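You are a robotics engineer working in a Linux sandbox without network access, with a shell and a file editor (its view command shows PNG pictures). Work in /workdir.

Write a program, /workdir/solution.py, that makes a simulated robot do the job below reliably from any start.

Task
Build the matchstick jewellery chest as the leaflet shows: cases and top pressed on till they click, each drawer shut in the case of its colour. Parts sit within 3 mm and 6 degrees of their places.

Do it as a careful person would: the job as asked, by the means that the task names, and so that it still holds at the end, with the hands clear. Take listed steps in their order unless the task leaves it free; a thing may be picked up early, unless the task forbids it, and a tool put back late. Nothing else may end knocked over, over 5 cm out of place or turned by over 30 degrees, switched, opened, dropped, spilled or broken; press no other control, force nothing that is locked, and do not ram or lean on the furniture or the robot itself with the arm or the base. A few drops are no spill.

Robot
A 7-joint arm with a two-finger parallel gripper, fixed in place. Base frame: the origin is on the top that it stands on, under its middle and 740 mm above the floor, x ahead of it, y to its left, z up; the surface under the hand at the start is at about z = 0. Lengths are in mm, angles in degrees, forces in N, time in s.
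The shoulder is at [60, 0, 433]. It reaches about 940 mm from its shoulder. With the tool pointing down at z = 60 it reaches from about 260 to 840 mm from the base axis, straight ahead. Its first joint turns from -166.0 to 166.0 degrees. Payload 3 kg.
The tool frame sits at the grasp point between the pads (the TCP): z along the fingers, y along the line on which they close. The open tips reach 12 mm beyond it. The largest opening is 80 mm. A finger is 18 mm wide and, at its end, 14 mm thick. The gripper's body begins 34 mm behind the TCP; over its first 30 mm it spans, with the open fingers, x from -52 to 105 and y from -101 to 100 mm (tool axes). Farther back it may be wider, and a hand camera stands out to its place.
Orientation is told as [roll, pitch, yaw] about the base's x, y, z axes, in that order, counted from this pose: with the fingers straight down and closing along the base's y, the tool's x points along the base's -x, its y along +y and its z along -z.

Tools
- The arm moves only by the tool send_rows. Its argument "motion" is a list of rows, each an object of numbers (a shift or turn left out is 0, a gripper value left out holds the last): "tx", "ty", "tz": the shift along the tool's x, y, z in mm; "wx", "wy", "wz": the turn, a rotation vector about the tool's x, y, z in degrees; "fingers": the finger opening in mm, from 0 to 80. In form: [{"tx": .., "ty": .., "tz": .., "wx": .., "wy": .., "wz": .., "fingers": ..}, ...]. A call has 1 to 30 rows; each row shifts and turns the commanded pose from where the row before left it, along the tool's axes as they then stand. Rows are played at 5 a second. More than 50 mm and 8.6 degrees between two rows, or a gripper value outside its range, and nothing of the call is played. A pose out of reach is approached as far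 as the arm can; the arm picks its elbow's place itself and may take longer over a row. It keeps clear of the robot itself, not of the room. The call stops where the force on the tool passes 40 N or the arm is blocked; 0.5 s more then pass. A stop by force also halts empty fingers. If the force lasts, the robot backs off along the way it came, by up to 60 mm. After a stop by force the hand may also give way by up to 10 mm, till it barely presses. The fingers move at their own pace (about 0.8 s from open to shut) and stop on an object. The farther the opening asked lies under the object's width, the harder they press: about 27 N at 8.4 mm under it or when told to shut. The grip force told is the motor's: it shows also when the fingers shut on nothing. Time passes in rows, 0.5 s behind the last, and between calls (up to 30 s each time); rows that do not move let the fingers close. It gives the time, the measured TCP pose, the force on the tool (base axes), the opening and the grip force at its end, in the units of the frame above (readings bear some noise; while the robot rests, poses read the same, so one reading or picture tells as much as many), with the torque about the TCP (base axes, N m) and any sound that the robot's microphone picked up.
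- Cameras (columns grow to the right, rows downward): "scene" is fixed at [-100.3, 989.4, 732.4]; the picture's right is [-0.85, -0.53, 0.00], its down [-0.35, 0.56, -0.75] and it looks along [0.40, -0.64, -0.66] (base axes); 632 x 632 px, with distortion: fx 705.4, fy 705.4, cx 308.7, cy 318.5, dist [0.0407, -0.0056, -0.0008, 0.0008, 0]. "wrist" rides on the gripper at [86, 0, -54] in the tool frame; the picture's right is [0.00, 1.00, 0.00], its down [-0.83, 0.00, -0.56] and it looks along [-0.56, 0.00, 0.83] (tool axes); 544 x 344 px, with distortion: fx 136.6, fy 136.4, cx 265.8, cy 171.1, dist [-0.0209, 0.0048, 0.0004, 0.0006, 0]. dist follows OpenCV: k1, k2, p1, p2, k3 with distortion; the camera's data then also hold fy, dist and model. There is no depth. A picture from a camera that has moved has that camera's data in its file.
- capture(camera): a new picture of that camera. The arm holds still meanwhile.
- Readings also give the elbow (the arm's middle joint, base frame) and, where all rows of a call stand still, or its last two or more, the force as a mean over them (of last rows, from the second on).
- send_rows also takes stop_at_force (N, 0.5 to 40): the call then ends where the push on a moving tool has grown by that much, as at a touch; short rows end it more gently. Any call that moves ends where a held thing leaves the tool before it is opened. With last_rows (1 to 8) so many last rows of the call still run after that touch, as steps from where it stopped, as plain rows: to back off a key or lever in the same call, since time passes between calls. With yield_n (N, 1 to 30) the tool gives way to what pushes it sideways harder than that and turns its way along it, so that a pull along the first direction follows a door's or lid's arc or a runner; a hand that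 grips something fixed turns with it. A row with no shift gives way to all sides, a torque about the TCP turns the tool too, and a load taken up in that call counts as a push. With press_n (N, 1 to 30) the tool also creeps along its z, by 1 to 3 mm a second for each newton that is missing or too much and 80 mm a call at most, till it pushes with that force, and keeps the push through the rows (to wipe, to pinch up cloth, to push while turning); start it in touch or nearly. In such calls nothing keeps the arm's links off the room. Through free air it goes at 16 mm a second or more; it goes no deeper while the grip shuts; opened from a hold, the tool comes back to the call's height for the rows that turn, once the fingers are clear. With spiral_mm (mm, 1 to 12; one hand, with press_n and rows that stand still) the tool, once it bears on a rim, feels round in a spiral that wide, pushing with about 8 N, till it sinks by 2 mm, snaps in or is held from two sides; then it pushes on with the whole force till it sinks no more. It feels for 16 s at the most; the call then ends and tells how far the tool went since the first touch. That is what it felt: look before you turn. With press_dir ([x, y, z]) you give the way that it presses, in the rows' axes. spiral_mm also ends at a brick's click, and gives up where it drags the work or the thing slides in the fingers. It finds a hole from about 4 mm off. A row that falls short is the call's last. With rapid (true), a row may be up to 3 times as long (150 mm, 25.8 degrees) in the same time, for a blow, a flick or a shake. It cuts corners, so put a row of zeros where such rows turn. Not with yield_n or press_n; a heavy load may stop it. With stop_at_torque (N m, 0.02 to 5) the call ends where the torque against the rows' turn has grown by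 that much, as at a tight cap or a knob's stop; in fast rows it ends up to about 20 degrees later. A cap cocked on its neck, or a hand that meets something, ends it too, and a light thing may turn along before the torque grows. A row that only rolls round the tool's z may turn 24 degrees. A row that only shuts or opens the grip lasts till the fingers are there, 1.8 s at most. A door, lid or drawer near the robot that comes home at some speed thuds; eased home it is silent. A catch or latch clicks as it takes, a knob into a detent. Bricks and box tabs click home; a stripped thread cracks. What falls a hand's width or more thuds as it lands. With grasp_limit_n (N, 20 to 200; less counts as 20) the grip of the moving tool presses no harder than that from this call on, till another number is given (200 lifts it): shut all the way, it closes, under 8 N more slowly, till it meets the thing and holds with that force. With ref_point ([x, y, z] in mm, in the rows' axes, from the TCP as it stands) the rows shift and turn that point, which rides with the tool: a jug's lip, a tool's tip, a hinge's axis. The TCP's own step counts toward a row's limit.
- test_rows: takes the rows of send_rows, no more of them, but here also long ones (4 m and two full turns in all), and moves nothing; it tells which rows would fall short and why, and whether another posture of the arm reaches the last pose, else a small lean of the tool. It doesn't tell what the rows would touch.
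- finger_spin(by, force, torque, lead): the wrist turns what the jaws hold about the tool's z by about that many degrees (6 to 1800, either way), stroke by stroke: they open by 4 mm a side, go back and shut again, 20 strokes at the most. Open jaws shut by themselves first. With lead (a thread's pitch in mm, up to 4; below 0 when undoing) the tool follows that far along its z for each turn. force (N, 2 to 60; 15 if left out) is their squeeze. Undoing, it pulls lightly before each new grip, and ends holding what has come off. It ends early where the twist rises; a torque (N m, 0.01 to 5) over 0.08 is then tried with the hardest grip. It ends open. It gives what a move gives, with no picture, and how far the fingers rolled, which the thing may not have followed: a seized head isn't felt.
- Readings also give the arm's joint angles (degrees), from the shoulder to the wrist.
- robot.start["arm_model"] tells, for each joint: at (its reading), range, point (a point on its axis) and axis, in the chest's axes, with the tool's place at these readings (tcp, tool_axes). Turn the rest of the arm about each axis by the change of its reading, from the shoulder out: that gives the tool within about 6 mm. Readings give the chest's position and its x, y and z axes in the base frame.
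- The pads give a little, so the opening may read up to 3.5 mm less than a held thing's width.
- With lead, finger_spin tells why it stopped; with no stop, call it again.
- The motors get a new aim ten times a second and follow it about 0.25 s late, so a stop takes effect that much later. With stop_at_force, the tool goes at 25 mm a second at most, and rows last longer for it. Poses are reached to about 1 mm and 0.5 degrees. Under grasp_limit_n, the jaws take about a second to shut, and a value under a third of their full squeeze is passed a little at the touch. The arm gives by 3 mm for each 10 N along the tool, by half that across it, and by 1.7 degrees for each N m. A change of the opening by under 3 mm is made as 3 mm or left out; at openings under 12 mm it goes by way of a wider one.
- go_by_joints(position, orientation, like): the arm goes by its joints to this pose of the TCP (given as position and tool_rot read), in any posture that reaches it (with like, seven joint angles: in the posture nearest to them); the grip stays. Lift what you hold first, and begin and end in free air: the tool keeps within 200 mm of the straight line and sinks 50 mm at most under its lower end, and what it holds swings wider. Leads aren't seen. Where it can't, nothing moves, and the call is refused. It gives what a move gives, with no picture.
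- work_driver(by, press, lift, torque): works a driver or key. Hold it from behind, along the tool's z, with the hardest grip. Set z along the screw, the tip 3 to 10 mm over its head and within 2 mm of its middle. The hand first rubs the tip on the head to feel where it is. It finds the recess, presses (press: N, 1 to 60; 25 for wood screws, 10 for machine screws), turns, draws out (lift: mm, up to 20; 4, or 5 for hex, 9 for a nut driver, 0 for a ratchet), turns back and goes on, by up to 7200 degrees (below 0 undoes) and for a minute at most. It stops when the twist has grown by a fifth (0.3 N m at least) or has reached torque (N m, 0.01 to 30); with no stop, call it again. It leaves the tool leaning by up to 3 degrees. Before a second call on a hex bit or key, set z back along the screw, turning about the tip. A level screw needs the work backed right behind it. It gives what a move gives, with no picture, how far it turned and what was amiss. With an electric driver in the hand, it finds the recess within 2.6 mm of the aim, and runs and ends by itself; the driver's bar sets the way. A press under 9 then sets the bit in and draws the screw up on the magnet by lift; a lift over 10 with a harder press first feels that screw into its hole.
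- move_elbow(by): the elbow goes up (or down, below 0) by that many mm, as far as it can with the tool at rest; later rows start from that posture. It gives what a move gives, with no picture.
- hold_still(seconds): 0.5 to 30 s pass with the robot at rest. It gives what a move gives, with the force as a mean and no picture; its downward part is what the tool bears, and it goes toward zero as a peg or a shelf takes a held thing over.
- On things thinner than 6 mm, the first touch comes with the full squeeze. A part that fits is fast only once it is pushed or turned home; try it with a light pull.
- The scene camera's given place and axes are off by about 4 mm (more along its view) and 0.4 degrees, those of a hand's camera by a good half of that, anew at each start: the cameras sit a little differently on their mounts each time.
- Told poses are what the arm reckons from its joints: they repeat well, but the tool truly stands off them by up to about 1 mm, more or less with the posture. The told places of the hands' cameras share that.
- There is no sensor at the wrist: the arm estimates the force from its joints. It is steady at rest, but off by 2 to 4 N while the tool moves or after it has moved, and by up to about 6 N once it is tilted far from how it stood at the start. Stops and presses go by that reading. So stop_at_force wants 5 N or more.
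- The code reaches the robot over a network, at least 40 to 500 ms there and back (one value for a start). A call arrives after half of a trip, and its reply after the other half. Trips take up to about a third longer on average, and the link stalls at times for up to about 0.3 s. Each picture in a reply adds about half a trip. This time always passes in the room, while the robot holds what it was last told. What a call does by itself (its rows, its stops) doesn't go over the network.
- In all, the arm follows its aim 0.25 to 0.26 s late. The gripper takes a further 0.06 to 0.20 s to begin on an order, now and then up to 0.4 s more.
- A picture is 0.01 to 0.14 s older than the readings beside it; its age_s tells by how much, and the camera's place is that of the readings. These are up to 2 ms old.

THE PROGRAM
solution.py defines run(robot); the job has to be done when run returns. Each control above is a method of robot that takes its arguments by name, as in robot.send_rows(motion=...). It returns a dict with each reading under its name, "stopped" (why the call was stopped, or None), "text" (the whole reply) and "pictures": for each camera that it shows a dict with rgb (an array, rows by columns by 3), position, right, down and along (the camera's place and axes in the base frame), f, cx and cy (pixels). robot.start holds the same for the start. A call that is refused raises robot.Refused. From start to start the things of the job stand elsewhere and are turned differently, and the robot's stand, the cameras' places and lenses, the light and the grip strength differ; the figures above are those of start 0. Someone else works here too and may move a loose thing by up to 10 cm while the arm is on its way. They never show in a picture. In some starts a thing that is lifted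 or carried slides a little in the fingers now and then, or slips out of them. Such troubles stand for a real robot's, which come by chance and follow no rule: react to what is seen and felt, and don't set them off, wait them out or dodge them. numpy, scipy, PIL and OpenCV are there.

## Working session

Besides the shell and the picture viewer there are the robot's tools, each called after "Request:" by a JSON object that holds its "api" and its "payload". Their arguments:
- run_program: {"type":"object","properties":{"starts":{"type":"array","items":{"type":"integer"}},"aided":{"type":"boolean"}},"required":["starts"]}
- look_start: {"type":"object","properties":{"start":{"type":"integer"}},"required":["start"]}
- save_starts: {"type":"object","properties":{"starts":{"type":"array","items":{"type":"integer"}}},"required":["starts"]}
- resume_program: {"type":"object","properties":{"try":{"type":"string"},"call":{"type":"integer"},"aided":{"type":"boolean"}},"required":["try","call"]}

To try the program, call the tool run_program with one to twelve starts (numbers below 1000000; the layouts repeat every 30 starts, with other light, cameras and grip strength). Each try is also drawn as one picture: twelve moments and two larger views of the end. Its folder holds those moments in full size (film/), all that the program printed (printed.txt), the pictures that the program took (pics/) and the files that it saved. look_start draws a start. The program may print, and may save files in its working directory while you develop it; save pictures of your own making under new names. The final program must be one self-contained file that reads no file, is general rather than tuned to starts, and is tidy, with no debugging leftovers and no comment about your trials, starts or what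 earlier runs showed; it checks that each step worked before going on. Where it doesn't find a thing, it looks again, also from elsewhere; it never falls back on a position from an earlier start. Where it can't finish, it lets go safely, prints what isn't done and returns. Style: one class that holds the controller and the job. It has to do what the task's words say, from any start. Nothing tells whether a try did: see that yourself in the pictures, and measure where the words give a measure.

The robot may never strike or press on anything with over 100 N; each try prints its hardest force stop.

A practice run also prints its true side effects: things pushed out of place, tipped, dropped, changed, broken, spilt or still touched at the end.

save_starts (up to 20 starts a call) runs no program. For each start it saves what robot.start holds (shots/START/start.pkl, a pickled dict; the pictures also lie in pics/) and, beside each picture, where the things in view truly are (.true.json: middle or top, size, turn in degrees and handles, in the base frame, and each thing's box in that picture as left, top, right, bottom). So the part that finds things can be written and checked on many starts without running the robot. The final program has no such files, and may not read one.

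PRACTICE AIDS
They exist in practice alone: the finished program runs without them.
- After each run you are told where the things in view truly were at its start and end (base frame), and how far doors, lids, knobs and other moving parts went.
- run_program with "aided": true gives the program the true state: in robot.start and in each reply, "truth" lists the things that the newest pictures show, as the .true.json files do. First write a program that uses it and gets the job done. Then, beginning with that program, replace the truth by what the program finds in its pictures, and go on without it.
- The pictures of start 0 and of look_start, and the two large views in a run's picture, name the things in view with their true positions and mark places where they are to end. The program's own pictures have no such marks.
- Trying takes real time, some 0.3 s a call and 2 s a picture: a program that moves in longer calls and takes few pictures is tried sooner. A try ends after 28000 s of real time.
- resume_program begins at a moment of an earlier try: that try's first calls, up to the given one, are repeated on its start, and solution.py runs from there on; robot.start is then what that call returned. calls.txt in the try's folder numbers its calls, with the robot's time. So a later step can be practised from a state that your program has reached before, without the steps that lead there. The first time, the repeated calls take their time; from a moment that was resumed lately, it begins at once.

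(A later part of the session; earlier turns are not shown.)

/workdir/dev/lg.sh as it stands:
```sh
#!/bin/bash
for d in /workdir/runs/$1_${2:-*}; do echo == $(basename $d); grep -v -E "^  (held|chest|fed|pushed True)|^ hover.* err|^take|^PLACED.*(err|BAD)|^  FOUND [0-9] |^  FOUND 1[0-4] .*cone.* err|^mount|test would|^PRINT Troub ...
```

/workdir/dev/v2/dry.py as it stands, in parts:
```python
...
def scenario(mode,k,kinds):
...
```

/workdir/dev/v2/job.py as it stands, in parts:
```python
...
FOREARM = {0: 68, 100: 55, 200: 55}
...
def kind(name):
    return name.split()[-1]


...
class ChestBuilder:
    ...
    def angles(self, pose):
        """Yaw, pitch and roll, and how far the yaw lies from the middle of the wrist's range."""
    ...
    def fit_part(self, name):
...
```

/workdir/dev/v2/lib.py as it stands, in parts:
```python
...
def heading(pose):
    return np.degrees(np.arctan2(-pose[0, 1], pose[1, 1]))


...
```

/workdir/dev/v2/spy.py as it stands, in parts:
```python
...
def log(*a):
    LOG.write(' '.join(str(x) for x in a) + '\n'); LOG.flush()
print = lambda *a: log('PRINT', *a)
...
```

```bash
cd /workdir/dev/v2 && export OMP_NUM_THREADS=1 && cat > dry4.py <<'E'
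import sys,lib
from dry import *
if sys.argv[1]=='old': lib.FOREARM.clear(); lib.FOREARM[0]=58
for k in eval(sys.argv[2]):
    b,names,txt=scenario('std',k,None); b.world_names=names; lib.print=lambda t: b.notes.append(t[9:]); out=[]
    T=b.take
    def take(name,pose,grip,*a):
        if k<6: out.append('%s%s'%(name[:1]+kind(name)[:2],(np.array(b.angles(pose@grip))[:2]-(heading(b.board),0)).round().astype(int).tolist()))
        return T(name,pose,grip,*a)
    b.take=take
    for n in names:
        m=len(b.notes); b.fit_part(n)
        if b.notes[m:]: out.append('<<%s %s>>'%(n,b.notes[m:]))
    print(sys.argv[1],k,txt,b.takes,b.rows,' '.join(out).replace(', ',','),flush=True)
E
(python dry4.py old "range(12)" > /workdir/tmp/o.txt & python dry4.py new "range(12)" > /workdir/tmp/n.txt; wait); cat /workdir/tmp/o.txt /workdir/tmp/n.txt | cut -c1-330
```

```text
old 0 A 16 1622 rca[0,0] gca[0,0] bca[0,0] yca[0,0] tto[90,10] rdr[0,20] rdr[180,60] gdr[180,0] gdr[180,60] bdr[0,30] bdr[180,60] ydr[0,10] ydr[180,60] mmi[0,15] lco[120,40] rco[90,30]
old 1 B 16 1468 rca[0,0] gca[0,0] bca[0,0] yca[0,-20] tto[90,0] rdr[0,10] rdr[180,60] gdr[180,60] bdr[0,20] bdr[180,60] ydr[180,-10] ydr[180,-10] ydr[180,60] <<yellow drawer ['LIMIT [ 72.  30. -27. 147. -71.  -4. -60.]','limit.']>> mmi[0,15] lco[120,40] rco[120,40]
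old 2 C 16 1666 rca[0,0] gca[0,0] bca[0,0] yca[0,0] tto[90,10] rdr[0,20] rdr[180,60] gdr[0,20] gdr[180,60] bdr[0,40] bdr[180,60] ydr[0,10] ydr[180,60] mmi[0,15] lco[90,30] rco[90,30]
old 3 D 16 1619 rca[0,0] gca[0,0] bca[0,0] yca[0,0] tto[90,10] rdr[0,20] rdr[180,60] gdr[90,20] gdr[180,60] bdr[0,40] bdr[180,60] ydr[0,20] ydr[180,60] mmi[0,15] lco[120,40] rco[90,30]
old 4 E 15 1486 rca[0,0] gca[0,0] bca[0,0] yca[0,0] tto[90,10] rdr[0,20] rdr[180,60] gdr[180,60] bdr[0,40] bdr[180,60] ydr[180,-10] ydr[180,60] mmi[0,15] lco[120,40] rco[90,30]
old 5 F 15 1503 rca[0,0] gca[0,0] bca[0,0] yca[0,0] tto[90,10] rdr[0,20] rdr[180,60] gdr[180,60] bdr[0,50] bdr[180,60] ydr[0,20] ydr[180,60] mmi[0,15] lco[120,40] rco[90,30]
old 6 A 16 1610 
old 7 B 15 1481 
old 8 C 16 1662 
old 9 D 16 1610 
old 10 E 15 1481 
old 11 F 15 1523 
new 0 A 16 1622 rca[0,0] gca[0,0] bca[0,0] yca[0,0] tto[90,10] rdr[0,20] rdr[180,60] gdr[180,0] gdr[180,60] bdr[0,30] bdr[180,60] ydr[0,10] ydr[180,60] mmi[0,15] lco[120,40] rco[90,30]
new 1 B 16 1468 rca[0,0] gca[0,0] bca[0,0] yca[0,-20] tto[90,0] rdr[0,10] rdr[180,60] gdr[180,60] bdr[0,20] bdr[180,60] ydr[180,-10] ydr[180,-10] ydr[180,60] <<yellow drawer ['LIMIT [ 72.  30. -27. 147. -71.  -4. -60.]','limit.']>> mmi[0,15] lco[120,40] rco[120,40]
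new 2 C 16 1666 rca[0,0] gca[0,0] bca[0,0] yca[0,0] tto[90,10] rdr[0,20] rdr[180,60] gdr[0,20] gdr[180,60] bdr[0,40] bdr[180,60] ydr[0,10] ydr[180,60] mmi[0,15] lco[90,30] rco[90,30]
new 3 D 16 1616 rca[0,0] gca[0,0] bca[0,0] yca[0,0] tto[90,10] rdr[0,20] rdr[180,60] gdr[90,20] gdr[180,60] bdr[0,40] bdr[180,60] ydr[0,20] ydr[180,60] mmi[0,15] lco[120,40] rco[90,30]
new 4 E 15 1488 rca[0,0] gca[0,0] bca[0,0] yca[0,0] tto[90,10] rdr[0,20] rdr[180,60] gdr[180,60] bdr[0,40] bdr[180,60] ydr[180,-10] ydr[180,60] mmi[0,15] lco[120,40] rco[90,30]
new 5 F 15 1503 rca[0,0] gca[0,0] bca[0,0] yca[0,0] tto[90,10] rdr[0,20] rdr[180,60] gdr[180,60] bdr[0,50] bdr[180,60] ydr[0,20] ydr[180,60] mmi[0,15] lco[120,40] rco[90,30]
new 6 A 16 1610 
new 7 B 15 1481 
new 8 C 16 1662 
new 9 D 16 1615 
new 10 E 15 1486 
new 11 F 15 1526 
```

Request:
{"api": "run_program", "payload": {"starts": [203,209,212,220,223,224,229,228], "aided": true}}

```text
start 203: the program ran to its end; ended at 926 s after 582 calls; force stops 0; side effects: none; picture: runs/042_start203/film.png
truly, at the start (base frame, mm): red little drawer middle [278.0, 180.0, 36.0], turned -90.0 degrees; green little drawer middle [178.0, 280.0, 36.0], turned -90.0 degrees; blue little drawer middle [178.0, 180.0, 36.0], turned -90.0 degrees; yellow little drawer middle [278.0, 280.0, 36.0], turned -90.0 degrees; little mirror middle [379.0, 425.0, 60.0], turned -90.0 degrees; ring cone middle [375.0, 175.0, 45.0], turned -90.0 degrees; ring cone middle [375.0, 120.0, 45.0], turned -90.0 degrees; red drawer case middle [187.0, 705.0, 44.0], turned -90.0 degrees; green drawer case middle [317.0, 585.0, 44.0], turned -90.0 degrees; blue drawer case middle [187.0, 585.0, 44.0], turned -90.0 degrees; yellow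 drawer case middle [317.0, 705.0, 44.0], turned -90.0 degrees; chest top middle [375.0, 265.0, 40.0], turned -90.0 degrees; chest foot middle [237.0, 425.0, 36.0], turned -90.0 degrees; drawer work board middle [267.0, 425.0, 19.0], turned -90.0 degrees
truly, at the end (base frame, mm): red little drawer middle [229.0, 425.0, 58.0], turned -90.0 degrees; green little drawer middle [229.0, 425.0, 88.0], turned -90.0 degrees; blue little drawer middle [229.0, 425.0, 118.0], turned -90.0 degrees; yellow little drawer middle [229.0, 425.0, 148.0], turned -90.0 degrees; little mirror middle [256.0, 425.0, 202.0], turned -90.0 degrees; ring cone middle [227.0, 398.0, 194.0], turned -3.0 degrees; ring cone middle [226.0, 452.0, 194.0], turned 99.0 degrees; red drawer case middle [237.0, 425.0, 58.0], turned -90.0 degrees; green drawer case middle [237.0, 425.0, 88.0], turned -90.0 degrees; blue drawer case middle [237.0, 425.0, 118.0], turned -90.0 degrees; yellow drawer case middle [237.0, 425.0, 148.0], turned -90.0 degrees; chest top middle [237.0, 425.0, 174.0], turned -90.0 degrees; chest foot middle [237.0, 425.0, 36.0], turned -90.0 degrees; drawer work board middle [267.0, 425.0, 19.0], turned -90.0 degrees; jewellery chest leaflet middle [540.0, 458.0, 133.0], turned -87.0 degrees

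start 209: the program ran to its end; ended at 986 s after 587 calls; force stops 0; side effects: none; picture: runs/042_start209/film.png
truly, at the start (base frame, mm): red little drawer middle [278.0, 180.0, 36.0], turned -90.0 degrees; green little drawer middle [178.0, 280.0, 36.0], turned -90.0 degrees; blue little drawer middle [178.0, 180.0, 36.0], turned -90.0 degrees; yellow little drawer middle [278.0, 280.0, 36.0], turned -90.0 degrees; little mirror middle [379.0, 425.0, 60.0], turned -90.0 degrees; ring cone middle [375.0, 175.0, 45.0], turned -90.0 degrees; ring cone middle [375.0, 120.0, 45.0], turned -90.0 degrees; red drawer case middle [187.0, 705.0, 44.0], turned -90.0 degrees; green drawer case middle [317.0, 585.0, 44.0], turned -90.0 degrees; blue drawer case middle [187.0, 585.0, 44.0], turned -90.0 degrees; yellow drawer case middle [317.0, 705.0, 44.0], turned -90.0 degrees; chest top middle [375.0, 265.0, 40.0], turned -90.0 degrees; chest foot middle [237.0, 425.0, 36.0], turned -90.0 degrees; drawer work board middle [267.0, 425.0, 19.0], turned -90.0 degrees
truly, at the end (base frame, mm): red little drawer middle [229.0, 425.0, 58.0], turned -90.0 degrees; green little drawer middle [229.0, 425.0, 88.0], turned -90.0 degrees; blue little drawer middle [229.0, 425.0, 118.0], turned -90.0 degrees; yellow little drawer middle [229.0, 425.0, 148.0], turned -90.0 degrees; little mirror middle [256.0, 424.0, 202.0], turned -90.0 degrees; ring cone middle [226.0, 398.0, 194.0], turned -16.0 degrees; ring cone middle [226.0, 451.0, 194.0], turned 108.0 degrees; red drawer case middle [237.0, 425.0, 58.0], turned -90.0 degrees; green drawer case middle [237.0, 425.0, 88.0], turned -90.0 degrees; blue drawer case middle [237.0, 425.0, 118.0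], turned -90.0 degrees; yellow drawer case middle [237.0, 425.0, 148.0], turned -90.0 degrees; chest top middle [237.0, 425.0, 174.0], turned -90.0 degrees; chest foot middle [237.0, 425.0, 36.0], turned -90.0 degrees; drawer work board middle [267.0, 425.0, 19.0], turned -90.0 degrees; jewellery chest leaflet middle [530.0, 429.0, 133.0], turned -90.0 degrees

start 212: the program ran to its end; ended at 1289 s after 653 calls; force stops 0; side effects: none; picture: runs/042_start212/film.png
truly, at the start (base frame, mm): red little drawer middle [328.0, 230.0, 36.0], turned -90.0 degrees; green little drawer middle [228.0, 330.0, 36.0], turned -90.0 degrees; blue little drawer middle [228.0, 230.0, 36.0], turned -90.0 degrees; yellow little drawer middle [328.0, 330.0, 36.0], turned -90.0 degrees; little mirror middle [429.0, 475.0, 60.0], turned -90.0 degrees; ring cone middle [425.0, 225.0, 45.0], turned -90.0 degrees; ring cone middle [425.0, 170.0, 45.0], turned -90.0 degrees; red drawer case middle [237.0, 755.0, 44.0], turned -90.0 degrees; green drawer case middle [367.0, 635.0, 44.0], turned -90.0 degrees; blue drawer case middle [237.0, 635.0, 44.0], turned -90.0 degrees; yellow drawer case middle [367.0, 755.0, 44.0], turned -90.0 degrees; chest top middle [425.0, 315.0, 40.0], turned -90.0 degrees; chest foot middle [287.0, 475.0, 36.0], turned -90.0 degrees; drawer work board middle [317.0, 475.0, 19.0], turned -90.0 degrees
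truly, at the end (base frame, mm): red little drawer middle [279.0, 475.0, 58.0], turned -91.0 degrees; green little drawer middle [279.0, 475.0, 88.0], turned -91.0 degrees; blue little drawer middle [278.0, 475.0, 118.0], turned -90.0 degrees; yellow little drawer middle [279.0, 475.0, 148.0], turned -90.0 degrees; little mirror middle [306.0, 475.0, 202.0], turned -90.0 degrees; ring cone middle [275.0, 502.0, 194.0], turned -13.0 degrees; ring cone middle [275.0, 448.0, 194.0], turned -6.0 degrees; red drawer case middle [287.0, 475.0, 58.0], turned -91.0 degrees; green drawer case middle [287.0, 475.0, 88.0], turned -91.0 degrees; blue drawer case middle [287.0, 475.0, 118.0], turned -90.0 degrees; yellow drawer case middle [287.0, 475.0, 148.0], turned -90.0 degrees; chest top middle [287.0, 475.0, 174.0], turned -90.0 degrees; chest foot middle [287.0, 475.0, 36.0], turned -90.0 degrees; drawer work board middle [317.0, 475.0, 19.0], turned -90.0 degrees; jewellery chest leaflet middle [587.0, 475.0, 133.0], turned -90.0 degrees

start 220: the program ran to its end; ended at 1104 s after 677 calls; force stops 0; side effects: none; picture: runs/042_start220/film.png
truly, at the start (base frame, mm): red little drawer middle [278.0, 180.0, 36.0], turned -90.0 degrees; green little drawer middle [178.0, 280.0, 36.0], turned -90.0 degrees; blue little drawer middle [178.0, 180.0, 36.0], turned -90.0 degrees; yellow little drawer middle [278.0, 280.0, 36.0], turned -90.0 degrees; little mirror middle [379.0, 425.0, 60.0], turned -90.0 degrees; ring cone middle [375.0, 175.0, 45.0], turned -90.0 degrees; ring cone middle [375.0, 120.0, 45.0], turned -90.0 degrees; red drawer case middle [187.0, 705.0, 44.0], turned -90.0 degrees; green drawer case middle [317.0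, 585.0, 44.0], turned -90.0 degrees; blue drawer case middle [187.0, 585.0, 44.0], turned -90.0 degrees; yellow drawer case middle [317.0, 705.0, 44.0], turned -90.0 degrees; chest top middle [375.0, 265.0, 40.0], turned -90.0 degrees; jewellery chest leaflet middle [545.0, 338.0, 133.0], turned -91.0 degrees
truly, at the end (base frame, mm): red little drawer middle [229.0, 425.0, 58.0], turned -90.0 degrees; green little drawer middle [229.0, 425.0, 88.0], turned -90.0 degrees; blue little drawer middle [229.0, 425.0, 118.0], turned -90.0 degrees; yellow little drawer middle [229.0, 426.0, 148.0], turned -90.0 degrees; little mirror middle [257.0, 425.0, 202.0], turned -91.0 degrees; ring cone middle [227.0, 452.0, 194.0], turned -6.0 degrees; ring cone middle [226.0, 399.0, 194.0], turned -4.0 degrees; red drawer case middle [237.0, 425.0, 58.0], turned -90.0 degrees; green drawer case middle [237.0, 425.0, 88.0], turned -90.0 degrees; blue drawer case middle [237.0, 425.0, 118.0], turned -90.0 degrees; yellow drawer case middle [237.0, 425.0, 148.0], turned -90.0 degrees; chest top middle [237.0, 425.0, 174.0], turned -91.0 degrees; chest foot middle [237.0, 425.0, 36.0], turned -90.0 degrees; drawer work board middle [267.0, 425.0, 19.0], turned -90.0 degrees; jewellery chest leaflet middle [545.0, 338.0, 133.0], turned -91.0 degrees

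start 223: the program ran to its end; ended at 1155 s after 690 calls; force stops 0; side effects: none; picture: runs/042_start223/film.png
truly, at the start (base frame, mm): red little drawer middle [328.0, 180.0, 36.0], turned -90.0 degrees; green little drawer middle [228.0, 280.0, 36.0], turned -90.0 degrees; blue little drawer middle [228.0, 180.0, 36.0], turned -90.0 degrees; yellow little drawer middle [328.0, 280.0, 36.0], turned -90.0 degrees; little mirror middle [429.0, 425.0, 60.0], turned -90.0 degrees; ring cone middle [425.0, 175.0, 45.0], turned -90.0 degrees; ring cone middle [425.0, 120.0, 45.0], turned -90.0 degrees; red drawer case middle [237.0, 705.0, 44.0], turned -90.0 degrees; green drawer case middle [367.0, 585.0, 44.0], turned -90.0 degrees; blue drawer case middle [237.0, 585.0, 44.0], turned -90.0 degrees; yellow drawer case middle [367.0, 705.0, 44.0], turned -90.0 degrees; chest top middle [425.0, 265.0, 40.0], turned -90.0 degrees; chest foot middle [287.0, 425.0, 36.0], turned -90.0 degrees; drawer work board middle [317.0, 425.0, 19.0], turned -90.0 degrees; jewellery chest leaflet middle [589.0, 432.0, 133.0], turned -88.0 degrees
truly, at the end (base frame, mm): red little drawer middle [278.0, 425.0, 58.0], turned -90.0 degrees; green little drawer middle [278.0, 425.0, 88.0], turned -90.0 degrees; blue little drawer middle [278.0, 425.0, 118.0], turned -90.0 degrees; yellow little drawer middle [278.0, 425.0, 148.0], turned -90.0 degrees; little mirror middle [306.0, 425.0, 202.0], turned -90.0 degrees; ring cone middle [275.0, 398.0, 194.0], turned 167.0 degrees; ring cone middle [275.0, 452.0, 194.0], turned 98.0 degrees; red drawer case middle [287.0, 425.0, 58.0], turned -90.0 degrees; green drawer case middle [287.0, 425.0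, 88.0], turned -90.0 degrees; blue drawer case middle [287.0, 425.0, 118.0], turned -90.0 degrees; yellow drawer case middle [287.0, 425.0, 148.0], turned -90.0 degrees; chest top middle [287.0, 425.0, 174.0], turned -90.0 degrees; chest foot middle [287.0, 425.0, 36.0], turned -90.0 degrees; drawer work board middle [317.0, 425.0, 19.0], turned -90.0 degrees; jewellery chest leaflet middle [589.0, 432.0, 133.0], turned -88.0 degrees

start 224: the program ran to its end; ended at 1628 s after 772 calls; force stops 0; side effects: none; picture: runs/042_start224/film.png
truly, at the start (base frame, mm): red little drawer middle [328.0, 180.0, 36.0], turned -90.0 degrees; green little drawer middle [228.0, 280.0, 36.0], turned -90.0 degrees; blue little drawer middle [228.0, 180.0, 36.0], turned -90.0 degrees; yellow little drawer middle [328.0, 280.0, 36.0], turned -90.0 degrees; little mirror middle [429.0, 425.0, 60.0], turned -90.0 degrees; ring cone middle [425.0, 175.0, 45.0], turned -90.0 degrees; ring cone middle [425.0, 120.0, 45.0], turned -90.0 degrees; red drawer case middle [237.0, 705.0, 44.0], turned -90.0 degrees; green drawer case middle [367.0, 585.0, 44.0], turned -90.0 degrees; blue drawer case middle [237.0, 585.0, 44.0], turned -90.0 degrees; yellow drawer case middle [367.0, 705.0, 44.0], turned -90.0 degrees; chest top middle [425.0, 265.0, 40.0], turned -90.0 degrees; chest foot middle [287.0, 425.0, 36.0], turned -90.0 degrees; drawer work board middle [317.0, 425.0, 19.0], turned -90.0 degrees
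truly, at the end (base frame, mm): red little drawer middle [279.0, 425.0, 58.0], turned -91.0 degrees; green little drawer middle [278.0, 425.0, 88.0], turned -90.0 degrees; blue little drawer middle [278.0, 425.0, 118.0], turned -91.0 degrees; yellow little drawer middle [279.0, 425.0, 148.0], turned -90.0 degrees; little mirror middle [306.0, 424.0, 202.0], turned -90.0 degrees; ring cone middle [275.0, 398.0, 194.0], turned -24.0 degrees; ring cone middle [276.0, 452.0, 194.0], turned 95.0 degrees; red drawer case middle [287.0, 425.0, 58.0], turned -91.0 degrees; green drawer case middle [287.0, 425.0, 88.0], turned -90.0 degrees; blue drawer case middle [287.0, 425.0, 118.0], turned -90.0 degrees; yellow drawer case middle [287.0, 425.0, 148.0], turned -90.0 degrees; chest top middle [287.0, 425.0, 174.0], turned -90.0 degrees; chest foot middle [287.0, 425.0, 36.0], turned -90.0 degrees; drawer work board middle [317.0, 425.0, 19.0], turned -90.0 degrees; jewellery chest leaflet middle [591.0, 397.0, 133.0], turned -91.0 degrees

start 229: the program ran to its end; ended at 1270 s after 700 calls; force stops 0; side effects: none; picture: runs/042_start229/film.png
truly, at the start (base frame, mm): red little drawer middle [328.0, 180.0, 36.0], turned -90.0 degrees; green little drawer middle [228.0, 280.0, 36.0], turned -90.0 degrees; blue little drawer middle [228.0, 180.0, 36.0], turned -90.0 degrees; yellow little drawer middle [328.0, 280.0, 36.0], turned -90.0 degrees; little mirror middle [429.0, 425.0, 60.0], turned -90.0 degrees; ring cone middle [425.0, 175.0, 45.0], turned -90.0 degrees; ring cone middle [425.0, 120.0, 45.0], turned -90.0 degrees; red drawer case middle [237.0, 705.0, 44.0], turned -90.0 degrees; green drawer case middle [367.0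, 585.0, 44.0], turned -90.0 degrees; blue drawer case middle [237.0, 585.0, 44.0], turned -90.0 degrees; yellow drawer case middle [367.0, 705.0, 44.0], turned -90.0 degrees; chest top middle [425.0, 265.0, 40.0], turned -90.0 degrees; chest foot middle [287.0, 425.0, 36.0], turned -90.0 degrees; drawer work board middle [317.0, 425.0, 19.0], turned -90.0 degrees
truly, at the end (base frame, mm): red little drawer middle [279.0, 426.0, 58.0], turned -90.0 degrees; green little drawer middle [279.0, 425.0, 88.0], turned -90.0 degrees; blue little drawer middle [279.0, 425.0, 118.0], turned -90.0 degrees; yellow little drawer middle [279.0, 425.0, 148.0], turned -90.0 degrees; little mirror middle [306.0, 425.0, 202.0], turned -90.0 degrees; ring cone middle [275.0, 399.0, 194.0], turned -25.0 degrees; ring cone middle [276.0, 453.0, 194.0], turned 75.0 degrees; red drawer case middle [287.0, 426.0, 58.0], turned -90.0 degrees; green drawer case middle [287.0, 426.0, 88.0], turned -90.0 degrees; blue drawer case middle [287.0, 426.0, 118.0], turned -90.0 degrees; yellow drawer case middle [287.0, 426.0, 148.0], turned -90.0 degrees; chest top middle [287.0, 426.0, 174.0], turned -90.0 degrees; chest foot middle [287.0, 426.0, 36.0], turned -90.0 degrees; drawer work board middle [317.0, 425.0, 19.0], turned -90.0 degrees; jewellery chest leaflet middle [597.0, 398.0, 133.0], turned -89.0 degrees

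start 228: the program ran to its end; ended at 914 s after 570 calls; force stops 0; side effects: none; picture: runs/042_start228/film.png
truly, at the start (base frame, mm): red little drawer middle [328.0, 230.0, 36.0], turned -90.0 degrees; green little drawer middle [228.0, 330.0, 36.0], turned -90.0 degrees; blue little drawer middle [228.0, 230.0, 36.0], turned -90.0 degrees; yellow little drawer middle [328.0, 330.0, 36.0], turned -90.0 degrees; little mirror middle [429.0, 475.0, 60.0], turned -90.0 degrees; ring cone middle [425.0, 225.0, 45.0], turned -90.0 degrees; ring cone middle [425.0, 170.0, 45.0], turned -90.0 degrees; red drawer case middle [237.0, 755.0, 44.0], turned -90.0 degrees; green drawer case middle [367.0, 635.0, 44.0], turned -90.0 degrees; blue drawer case middle [237.0, 635.0, 44.0], turned -90.0 degrees; yellow drawer case middle [367.0, 755.0, 44.0], turned -90.0 degrees; chest top middle [425.0, 315.0, 40.0], turned -90.0 degrees; chest foot middle [287.0, 475.0, 36.0], turned -90.0 degrees; drawer work board middle [317.0, 475.0, 19.0], turned -90.0 degrees; jewellery chest leaflet middle [591.0, 489.0, 133.0], turned -92.0 degrees
truly, at the end (base frame, mm): red little drawer middle [279.0, 476.0, 58.0], turned -91.0 degrees; green little drawer middle [279.0, 475.0, 88.0], turned -90.0 degrees; blue little drawer middle [279.0, 476.0, 118.0], turned -90.0 degrees; yellow little drawer middle [279.0, 475.0, 148.0], turned -90.0 degrees; little mirror middle [306.0, 475.0, 202.0], turned -90.0 degrees; ring cone middle [276.0, 449.0, 194.0], turned -19.0 degrees; ring cone middle [276.0, 503.0, 194.0], turned 75.0 degrees; red drawer case middle [287.0, 475.0, 58.0], turned -91.0 degrees; green drawer case middle [287.0, 475.0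, 88.0], turned -90.0 degrees; blue drawer case middle [287.0, 475.0, 118.0], turned -90.0 degrees; yellow drawer case middle [287.0, 475.0, 148.0], turned -90.0 degrees; chest top middle [287.0, 475.0, 174.0], turned -90.0 degrees; chest foot middle [287.0, 475.0, 36.0], turned -90.0 degrees; drawer work board middle [317.0, 475.0, 19.0], turned -90.0 degrees; jewellery chest leaflet middle [591.0, 489.0, 133.0], turned -92.0 degrees
```

```bash
cd /workdir/dev/v2 && ../lg.sh 042 "" 22 | sed -E 's/( [0-9.-]+\/[0-9.]+){3,}/ ../' | cut -c1-140; python - <<'E'
import glob,re,collections,numpy as np
D=collections.defaultdict(list)
for f in sorted(glob.glob('/workdir/runs/042_*/log.txt')):
    for l in open(f):
        m=re.match(r'  (held|SLID) (\d+) ncc (\S+) (\w+ )?(\w+) \[',l)
        if m: D[m[5]].append((float(m[3]),f[23:26],m[2],m[1]))
for k,v in D.items():
    a=np.array([x[0] for x in v]); print(k,len(a),np.percentile(a,[0,5,10,25,50,75,95]).round(2),[x for x in sorted(v)[:6]])
E
```

```text
== 042_start203
  LEANS 4.1 86 [ 2.6  0.1 -0.2  0.7] 6.1/0.28 12.3/0.34 BAD [ 2.1 -0.1 -0.7] a1 t4/0
  LEANS 4.1 87 [ 2.5  0.1 -0.1  0.7] 5.8/0.28 11.4/0.33 BAD [ 2.1 -0.1 -0.6] a1 t4/0
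PRINT The chest is built.
END cpu 223 drift 0.00 0.30
== 042_start209
  LEANS 0.4 84 [ 0.3 -0.6 -1.  -0.2] 3.8/0.22 11.0/0.32 err [ 0.5 -0.3 -1.7] a-0 t0/0
PRINT The chest is built.
END cpu 223 drift 0.00 0.92
== 042_start212
 hover 28 top 0.43/0.06 False
  FOUND 43 top [ 131.2 -108.7    0.2] err [-0.6  0.5 -1.5] a-0 t0/0 1.10
  looked 15 92s True [([132.0, -109.0, 14.0], 0)]
  LEANS 0.4 56 [ 0.1 -0.7  0.3  0.2] 63.3/0.42 79.6/0.44 err [ 0.6 -0.2 -0.9] a0 t0/0
  pushed False [ 0.3 -0.3  6.4] 7N
PRINT The chest is built.
END cpu 336 drift 0.00 0.54
== 042_start220
  #186 277s send_rows [336.2, 350.3, 178.1] [1.0, -0.1, -1.1] 0.0 ['heard: thud', 'stopped in row 7: the held thing left the tool; the comma
PRINT Trouble: the top slipped out of the fingers.
  FOUND 34 top [109.3 -96.6   0.6] err [-0.8  0.2 -0.1] a0 t0/0 1.15
  looked 5 29s True [([110.0, -97.0, 13.0], 0)]
  #287 451s send_rows [141.4, 490.5, 90.6] [1.8, -0.6, -0.6] 1.9 ['stopped in row 5: the held thing left the tool; the commanded pose is now
PRINT Trouble: the red drawer slipped out of the fingers.
  FOUND 49 red drawer [-82.1 105.7   0.2] err [-0.8 -0.2  0.6] a-0 t0/0 1.37
  looked 5 24s True [([-88.0, 104.0, 9.0], 0)]
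  pushed False [-0.2  0.1  8.1] 10N
PRINT The chest is built.
END cpu 273 drift 0.00 0.42
== 042_start223
  #178 262s send_rows [424.5, 265.2, 73.3] [0.8, -1.6, -1.7] 30.4 ['stopped in row 8: the held thing left the tool; the commanded pose is no
PRINT Trouble: the top slipped out of the fingers.
  FOUND 34 top [ 137.4 -159.5    0.1] err [ 0.5  0.5 -1. ] a-0 t0/0 1.36
  looked 5 27s True [([137.0, -160.0, 14.0], 0)]
  travel True 5.5s [ -54.7 -144.8   40. ] [ 63.  31. -13. 158. -38. -11. -90.]
  travel True 4.7s [-67.6 150.   39.7] [ 63.  47.  10. 111. -19.  25. -93.]
  #378 623s send_rows [358.1, 556.4, 97.0] [-0.4, 0.4, 1.3] 2.0 ['stopped in row 23: the held thing left the tool; the commanded pose is now
PRINT Trouble: the blue drawer slipped out of the fingers.
  FOUND 66 blue drawer [ 89.5 109.8   0.2] err [-0.9  0.8  0.1] a-0 t0/0 1.39
  looked 5 45s True [([83.0, 109.0, 10.0], 0)]
  #626 1051s send_rows [261.7, 255.7, 183.1] [0.9, -1.9, -2.1] 0.0 ['heard: thud', 'stopped in row 11: the held thing left the tool; the com
PRINT Trouble: the right cone slipped out of the fingers.
  FOUND 104 right cone [ -41.7 -150.4   10.9] err [ 0.7 -0.5  0.1] a0 t104/104 1.31
  looked 4 10s True [([-59.0, -147.0, 7.0], 104), ([-12.0, 27.0, 168.0], 0)]
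PRINT The chest is built.
END cpu 297 drift 0.10 0.22
== 042_start224
  SLID 30 ncc -0.03 top [ 0.5  0.2 -6.7  0.6] .. err [-1.1 -0.5 
  SLID 46 ncc -0.06 green drawer [-0.4  0.  -6.   1.3] .. err [-0.8 -1.1 -0.6] a-0 
  #300 627s send_rows [184.4, 470.8, 126.2] [3.1, 3.6, -1.1] 3.6 ['stopped in row 5: the held thing left the tool; the commanded pose is now
PRINT Trouble: the green drawer slipped out of the fingers.
  FOUND 53 green drawer [-103.2   81.4    0.2] err [-0.6 -1.   0.8] a-0 t0/0 1.20
  looked 5 47s True [([-110.0, 82.0, 9.0], 0)]
  #452 988s send_rows [394.2, 343.4, 136.6] [1.2, -0.1, -0.9] 0.0 ['stopped in row 7: the held thing left the tool; the commanded pose is no
PRINT Trouble: the yellow drawer slipped out of the fingers.
  FOUND 77 yellow drawer [  88.2 -106.9    0.4] err [-1.7 -0.3  1. ] a-0 t0/0 1.30
  looked 5 32s True [([83.0, -107.0, 9.0], 0)]
  #491 1087s send_rows [306.7, 593.7, 99.5] [1.9, -1.3, -0.1] 3.6 ['stopped in row 22: the held thing left the tool; the commanded pose is n
PRINT Trouble: the yellow drawer slipped out of the fingers.
  FOUND 84 yellow drawer [ 58.7 172.8   0.3] err [-1.4 -0.3  0.9] a-1 t0/0 1.20
  looked 5 22s True [([53.0, 173.0, 9.0], 0)]
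  SLID 99 ncc 0.44 mirror [-1.7  0.4 -0.9  8. ] ..
  SLID 100 ncc 0.42 mirror [ 1.2 -0.4  1.3 -8.2] .. 16.3/
  SLID 102 ncc 0.37 mirror [-4.2  0.1 -0.2 13.6] ..
  SLID 103 ncc 0.46 mirror [  3.9  -0.1   2.1 -14.1] .. 17.
  LEANS 0.4 110 [ 0.6  0.3 -0.3 -0.1] 5.5/0.25 11.1/0.32 err [-0.1 -0.9 -0.2] a-0 t0/0
  pushed False [0.  0.4 7.6] 10N
PRINT The chest is built.
END cpu 356 drift 0.00 0.42
== 042_start228
  SLID 25 ncc 0.72 yellow case [ 0.1 -0.2  1.1  0.8] .. err [ 0.9  0.2 -1.1] a-1 t3/3
  LEANS 1.8 42 [-0.  -0.3  1.2  0.1] 75.4/0.46 111.1/0.60 err [ 0.6 -0.2 -0.4] a0 t2/2
  LEANS 0.9 49 [-0.3 -0.4  0.4  0.2] 96.6/0.42 114.1/0.47 err [ 0.2 -0.3 -1.2] a0 t1/1
PRINT The chest is built.
END cpu 210 drift 0.00 0.91
== 042_start229
  #183 289s send_rows [373.3, 376.4, 208.2] [0.1, -1.0, -0.1] 0.0 ['stopped in row 9: the held thing left the tool; the commanded pose is no
PRINT Trouble: the top slipped out of the fingers.
  FOUND 51 top [ 93.7 -68.1  -0.1] err [ 0.1 -0.3 -0.8] a-0 t0/0 1.03
  looked 22 126s True [([94.0, -68.0, 13.0], 0)]
  travel True 6.3s [-68.1 150.   39.7] [  82.   46.   -6.  112.   12.   23. -114.]
  LEANS 0.9 75 [-0.6  0.4  0.5 -0.3] 63.0/0.33 79.2/0.37 err [-0.1 -0.8  0.3] a-0 t1/1
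PRINT The chest is built.
END cpu 355 drift 0.00 1.09
case 66 [0.4  0.44 0.48 0.59 0.67 0.75 0.78] [(0.4, '212', '16', 'held'), (0.41, '212', '15', 'held'), (0.41, '220', '15', 'held'), (0.44, '220', '11', 'held'), (0.45, '220', '10', 'held'), (0.45, '220', '16', 'held')]
top 17 [-0.05 -0.03 -0.03  0.5   0.62  0.71  0.78] [(-0.05, '224', '32', 'held'), (-0.03, '224', '30', 'SLID'), (-0.03, '224', '31', 'held'), (0.48, '212', '46', 'held'), (0.5, '212', '47', 'held'), (0.53, '220', '38', 'held')]
drawer 158 [-0.06  0.4   0.43  0.57  0.74  0.85  0.92] [(-0.06, '224', '46', 'SLID'), (0.35, '220', '75', 'held'), (0.36, '212', '74', 'held'), (0.36, '220', '65', 'held'), (0.38, '223', '58', 'held'), (0.38, '224', '69', 'held')]
mirror 31 [0.07 0.12 0.19 0.2  0.3  0.41 0.5 ] [(0.07, '212', '88', 'held'), (0.11, '224', '97', 'held'), (0.14, '229', '99', 'held'), (0.19, '212', '89', 'held'), (0.2, '209', '75', 'held'), (0.2, '212', '90', 'held')]
cone 51 [0.15 0.32 0.5  0.58 0.65 0.71 0.76] [(0.15, '223', '109', 'held'), (0.16, '223', '107', 'held'), (0.2, '223', '108', 'held'), (0.44, '209', '82', 'held'), (0.46, '209', '81', 'held'), (0.5, '224', '111', 'held')]
```

```bash
cd /workdir/dev/v2 && export OMP_NUM_THREADS=1 && grep -h -E "ncc.* mirror" /workdir/runs/042_start{224,212,229}/log.txt | sed -E 's/ +/ /g' | cut -c1-230; sed -n '/take mirror/,/PLACED mirror/p' /workdir/runs/042_start224/log.txt | grep -v ncc | cut -c1-120; python sv.py 42 224 "[96,97,98,99,100,102]" 3 3 0 "(190,150,345,290)"
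```

```text
 held 97 ncc 0.11 mirror [0.6 0. 0.2 0.3] 20.0/0.46 21.0/0.48 22.1/0.49 4.9/0.24 2.1/0.20 22.6/0.50 22.6/0.50 err [ 0.1 -0.6 0.2] a-0 t0/0
 held 98 ncc 0.28 mirror [-0. -0. -0. 0.1] 18.6/0.44 19.7/0.46 19.6/0.46 5.5/0.26 3.1/0.22 19.8/0.46 19.7/0.46 err [-0.4 -0. -0.1] a-0 t0/0
 SLID 99 ncc 0.44 mirror [-1.7 0.4 -0.9 8. ] 10.4/0.33 11.8/0.35 12.8/0.37 2.4/0.21 1.8/0.20 14.7/0.40 15.9/0.42 15.2/0.41 2.5/0.20 3.6/0.25 16.0/0.42 BAD [-2.6 -0.4 -0.5] a-0 t8/0
 SLID 100 ncc 0.42 mirror [ 1.2 -0.4 1.3 -8.2] 10.4/0.31 11.0/0.32 10.1/0.30 0.3/0.16 2.7/0.23 15.5/0.39 15.2/0.39 16.3/0.40 2.6/0.22 2.9/0.24 16.3/0.41 16.2/0.40 err [ 0.1 -0.4 -0.3] a0 t8/8
 held 101 ncc 0.23 mirror [0.2 0. 0. 0.2] 17.7/0.43 19.3/0.45 17.8/0.43 3.6/0.23 3.7/0.24 19.6/0.46 19.4/0.45 err [-0.2 -0. -0.1] a-0 t0/0
 SLID 102 ncc 0.37 mirror [-4.2 0.1 -0.2 13.6] 7.1/0.27 11.0/0.34 11.1/0.34 1.9/0.20 1.8/0.21 15.7/0.41 15.8/0.41 16.1/0.42 2.0/0.20 3.1/0.24 14.8/0.40 BAD [-6.2 -0.6 0.1] a-0 t14/0
 SLID 103 ncc 0.46 mirror [ 3.9 -0.1 2.1 -14.1] 9.0/0.29 8.5/0.28 4.7/0.22 -0.4/0.14 3.3/0.24 15.5/0.39 17.1/0.42 16.6/0.41 4.3/0.24 5.7/0.32 17.1/0.42 16.6/0.41 err [ 0.1 -0.5 0.2] a-0 t14/14
 held 104 ncc 0.21 mirror [-0.1 0.1 0.1 0.3] 16.5/0.41 18.8/0.44 17.0/0.42 6.5/0.28 5.6/0.28 18.9/0.45 18.8/0.44 18.9/0.45 7.6/0.30 3.9/0.26 err [ 0.7 -1. 0.2] a-0 t1/1
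 held 105 ncc 0.39 mirror [ 0. -0. -0. -0.] 9.4/0.31 9.8/0.32 9.3/0.31 2.0/0.20 -0.9/0.13 12.8/0.36 12.4/0.37 12.4/0.35 2.1/0.20 3.8/0.26 14.8/0.39 err [ 0.3 -0.9 -0.6] a-0 t0/0
 held 88 ncc 0.07 mirror [0.5 0.2 0.1 0.2] 17.6/0.43 17.1/0.43 17.1/0.43 2.7/0.20 0.1/0.15 18.2/0.45 17.9/0.44 17.7/0.44 7.1/0.28 5.5/0.27 err [ 1.1 -0. -0.9] a-1 t0/0
 held 89 ncc 0.19 mirror [-0.1 -0.1 -0.1 0.1] 14.4/0.38 16.0/0.41 16.0/0.41 3.2/0.23 3.1/0.22 16.2/0.41 15.8/0.41 16.5/0.42 6.3/0.28 6.2/0.28 err [ 0.3 -0.2 -1.2] a-1 t0/0
 held 90 ncc 0.20 mirror [-0.1 -0. -0.1 -0.1] 14.6/0.39 15.1/0.39 14.0/0.38 3.3/0.23 3.4/0.23 14.8/0.39 15.4/0.40 15.9/0.41 7.2/0.30 3.6/0.24 err [ 0.5 0.5 -1.3] a0 t0/0
 held 91 ncc 0.40 mirror [-0.2 -0.1 0. 0.2] 10.2/0.33 10.5/0.34 10.5/0.34 0.8/0.17 0.3/0.16 11.8/0.36 11.4/0.35 10.2/0.34 0.6/0.17 0.8/0.17 err [ 0.4 0.4 -0.9] a-1 t0/0
 held 99 ncc 0.14 mirror [0.5 0.1 0. 0.2] 23.3/0.52 23.4/0.52 23.3/0.52 6.9/0.27 4.7/0.26 23.9/0.53 23.9/0.53 err [ 0.9 -0.5 -0.4] a0 t0/0
 held 100 ncc 0.29 mirror [ 0.2 -0. -0.1 0. ] 20.4/0.47 21.0/0.48 20.9/0.48 7.9/0.31 7.7/0.30 21.1/0.49 21.2/0.49 err [ 0.7 0.1 -0.7] a0 t0/0
 held 101 ncc 0.59 mirror [-0.1 0. -0. 0.2] 16.5/0.44 17.4/0.45 17.1/0.45 1.2/0.18 2.8/0.23 18.8/0.48 18.7/0.48 18.9/0.48 err [ 0.5 -0.1 -0.1] a-0 t0/0
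take mirror [ 0.  0. 42.] [ 0.3 15.   0.  90. ] #582 t1278
 hover 95 mirror 0.97/0.35 err [-0.7 -0.5  0. ] a0 t0/0
  chest 97 [ 0.4 -0.1  0.  -0.1] 10.7/0.22 11.2/0.22 
  chest 98 [ 0.4 -0.1  0.  -0.1] 8.6/0.20 10.7/0.22 
  pushed False [ 0.5  0.8 -0.5] 9N
  pushed False [ 0.5  0.8 -0.5] 9N
  chest 100 [ 0.2  0.4  0.2 -0. ] 17.2/0.24 18.4/0.24 
  chest 101 [ 0.2  0.4  0.2 -0. ] 9.4/0.21 12.7/0.22 
  pushed False [ 0.6  0.  -0.8] 8N
  pushed False [ 0.6  0.  -0.8] 8N
  chest 103 [-0.3  0.4  0.1 -0.1] 23.7/0.25 26.2/0.27 
  chest 104 [-0.3  0.4  0.1 -0.1] 6.7/0.19 8.6/0.20 
  pushed False [ 2.1  0.6 -0.7] 12N
  pushed False [ 2.1  0.6 -0.7] 12N
  chest 106 [-0.3  0.4  0.1 -0.1] 6.1/0.20 6.3/0.20 
PLACED mirror 106 [-0.4  0.1  0.1  0.  -0.2 -0.3] err [-0.4  0.2 -0. ] a-0 t0/0 #676 t1451
```

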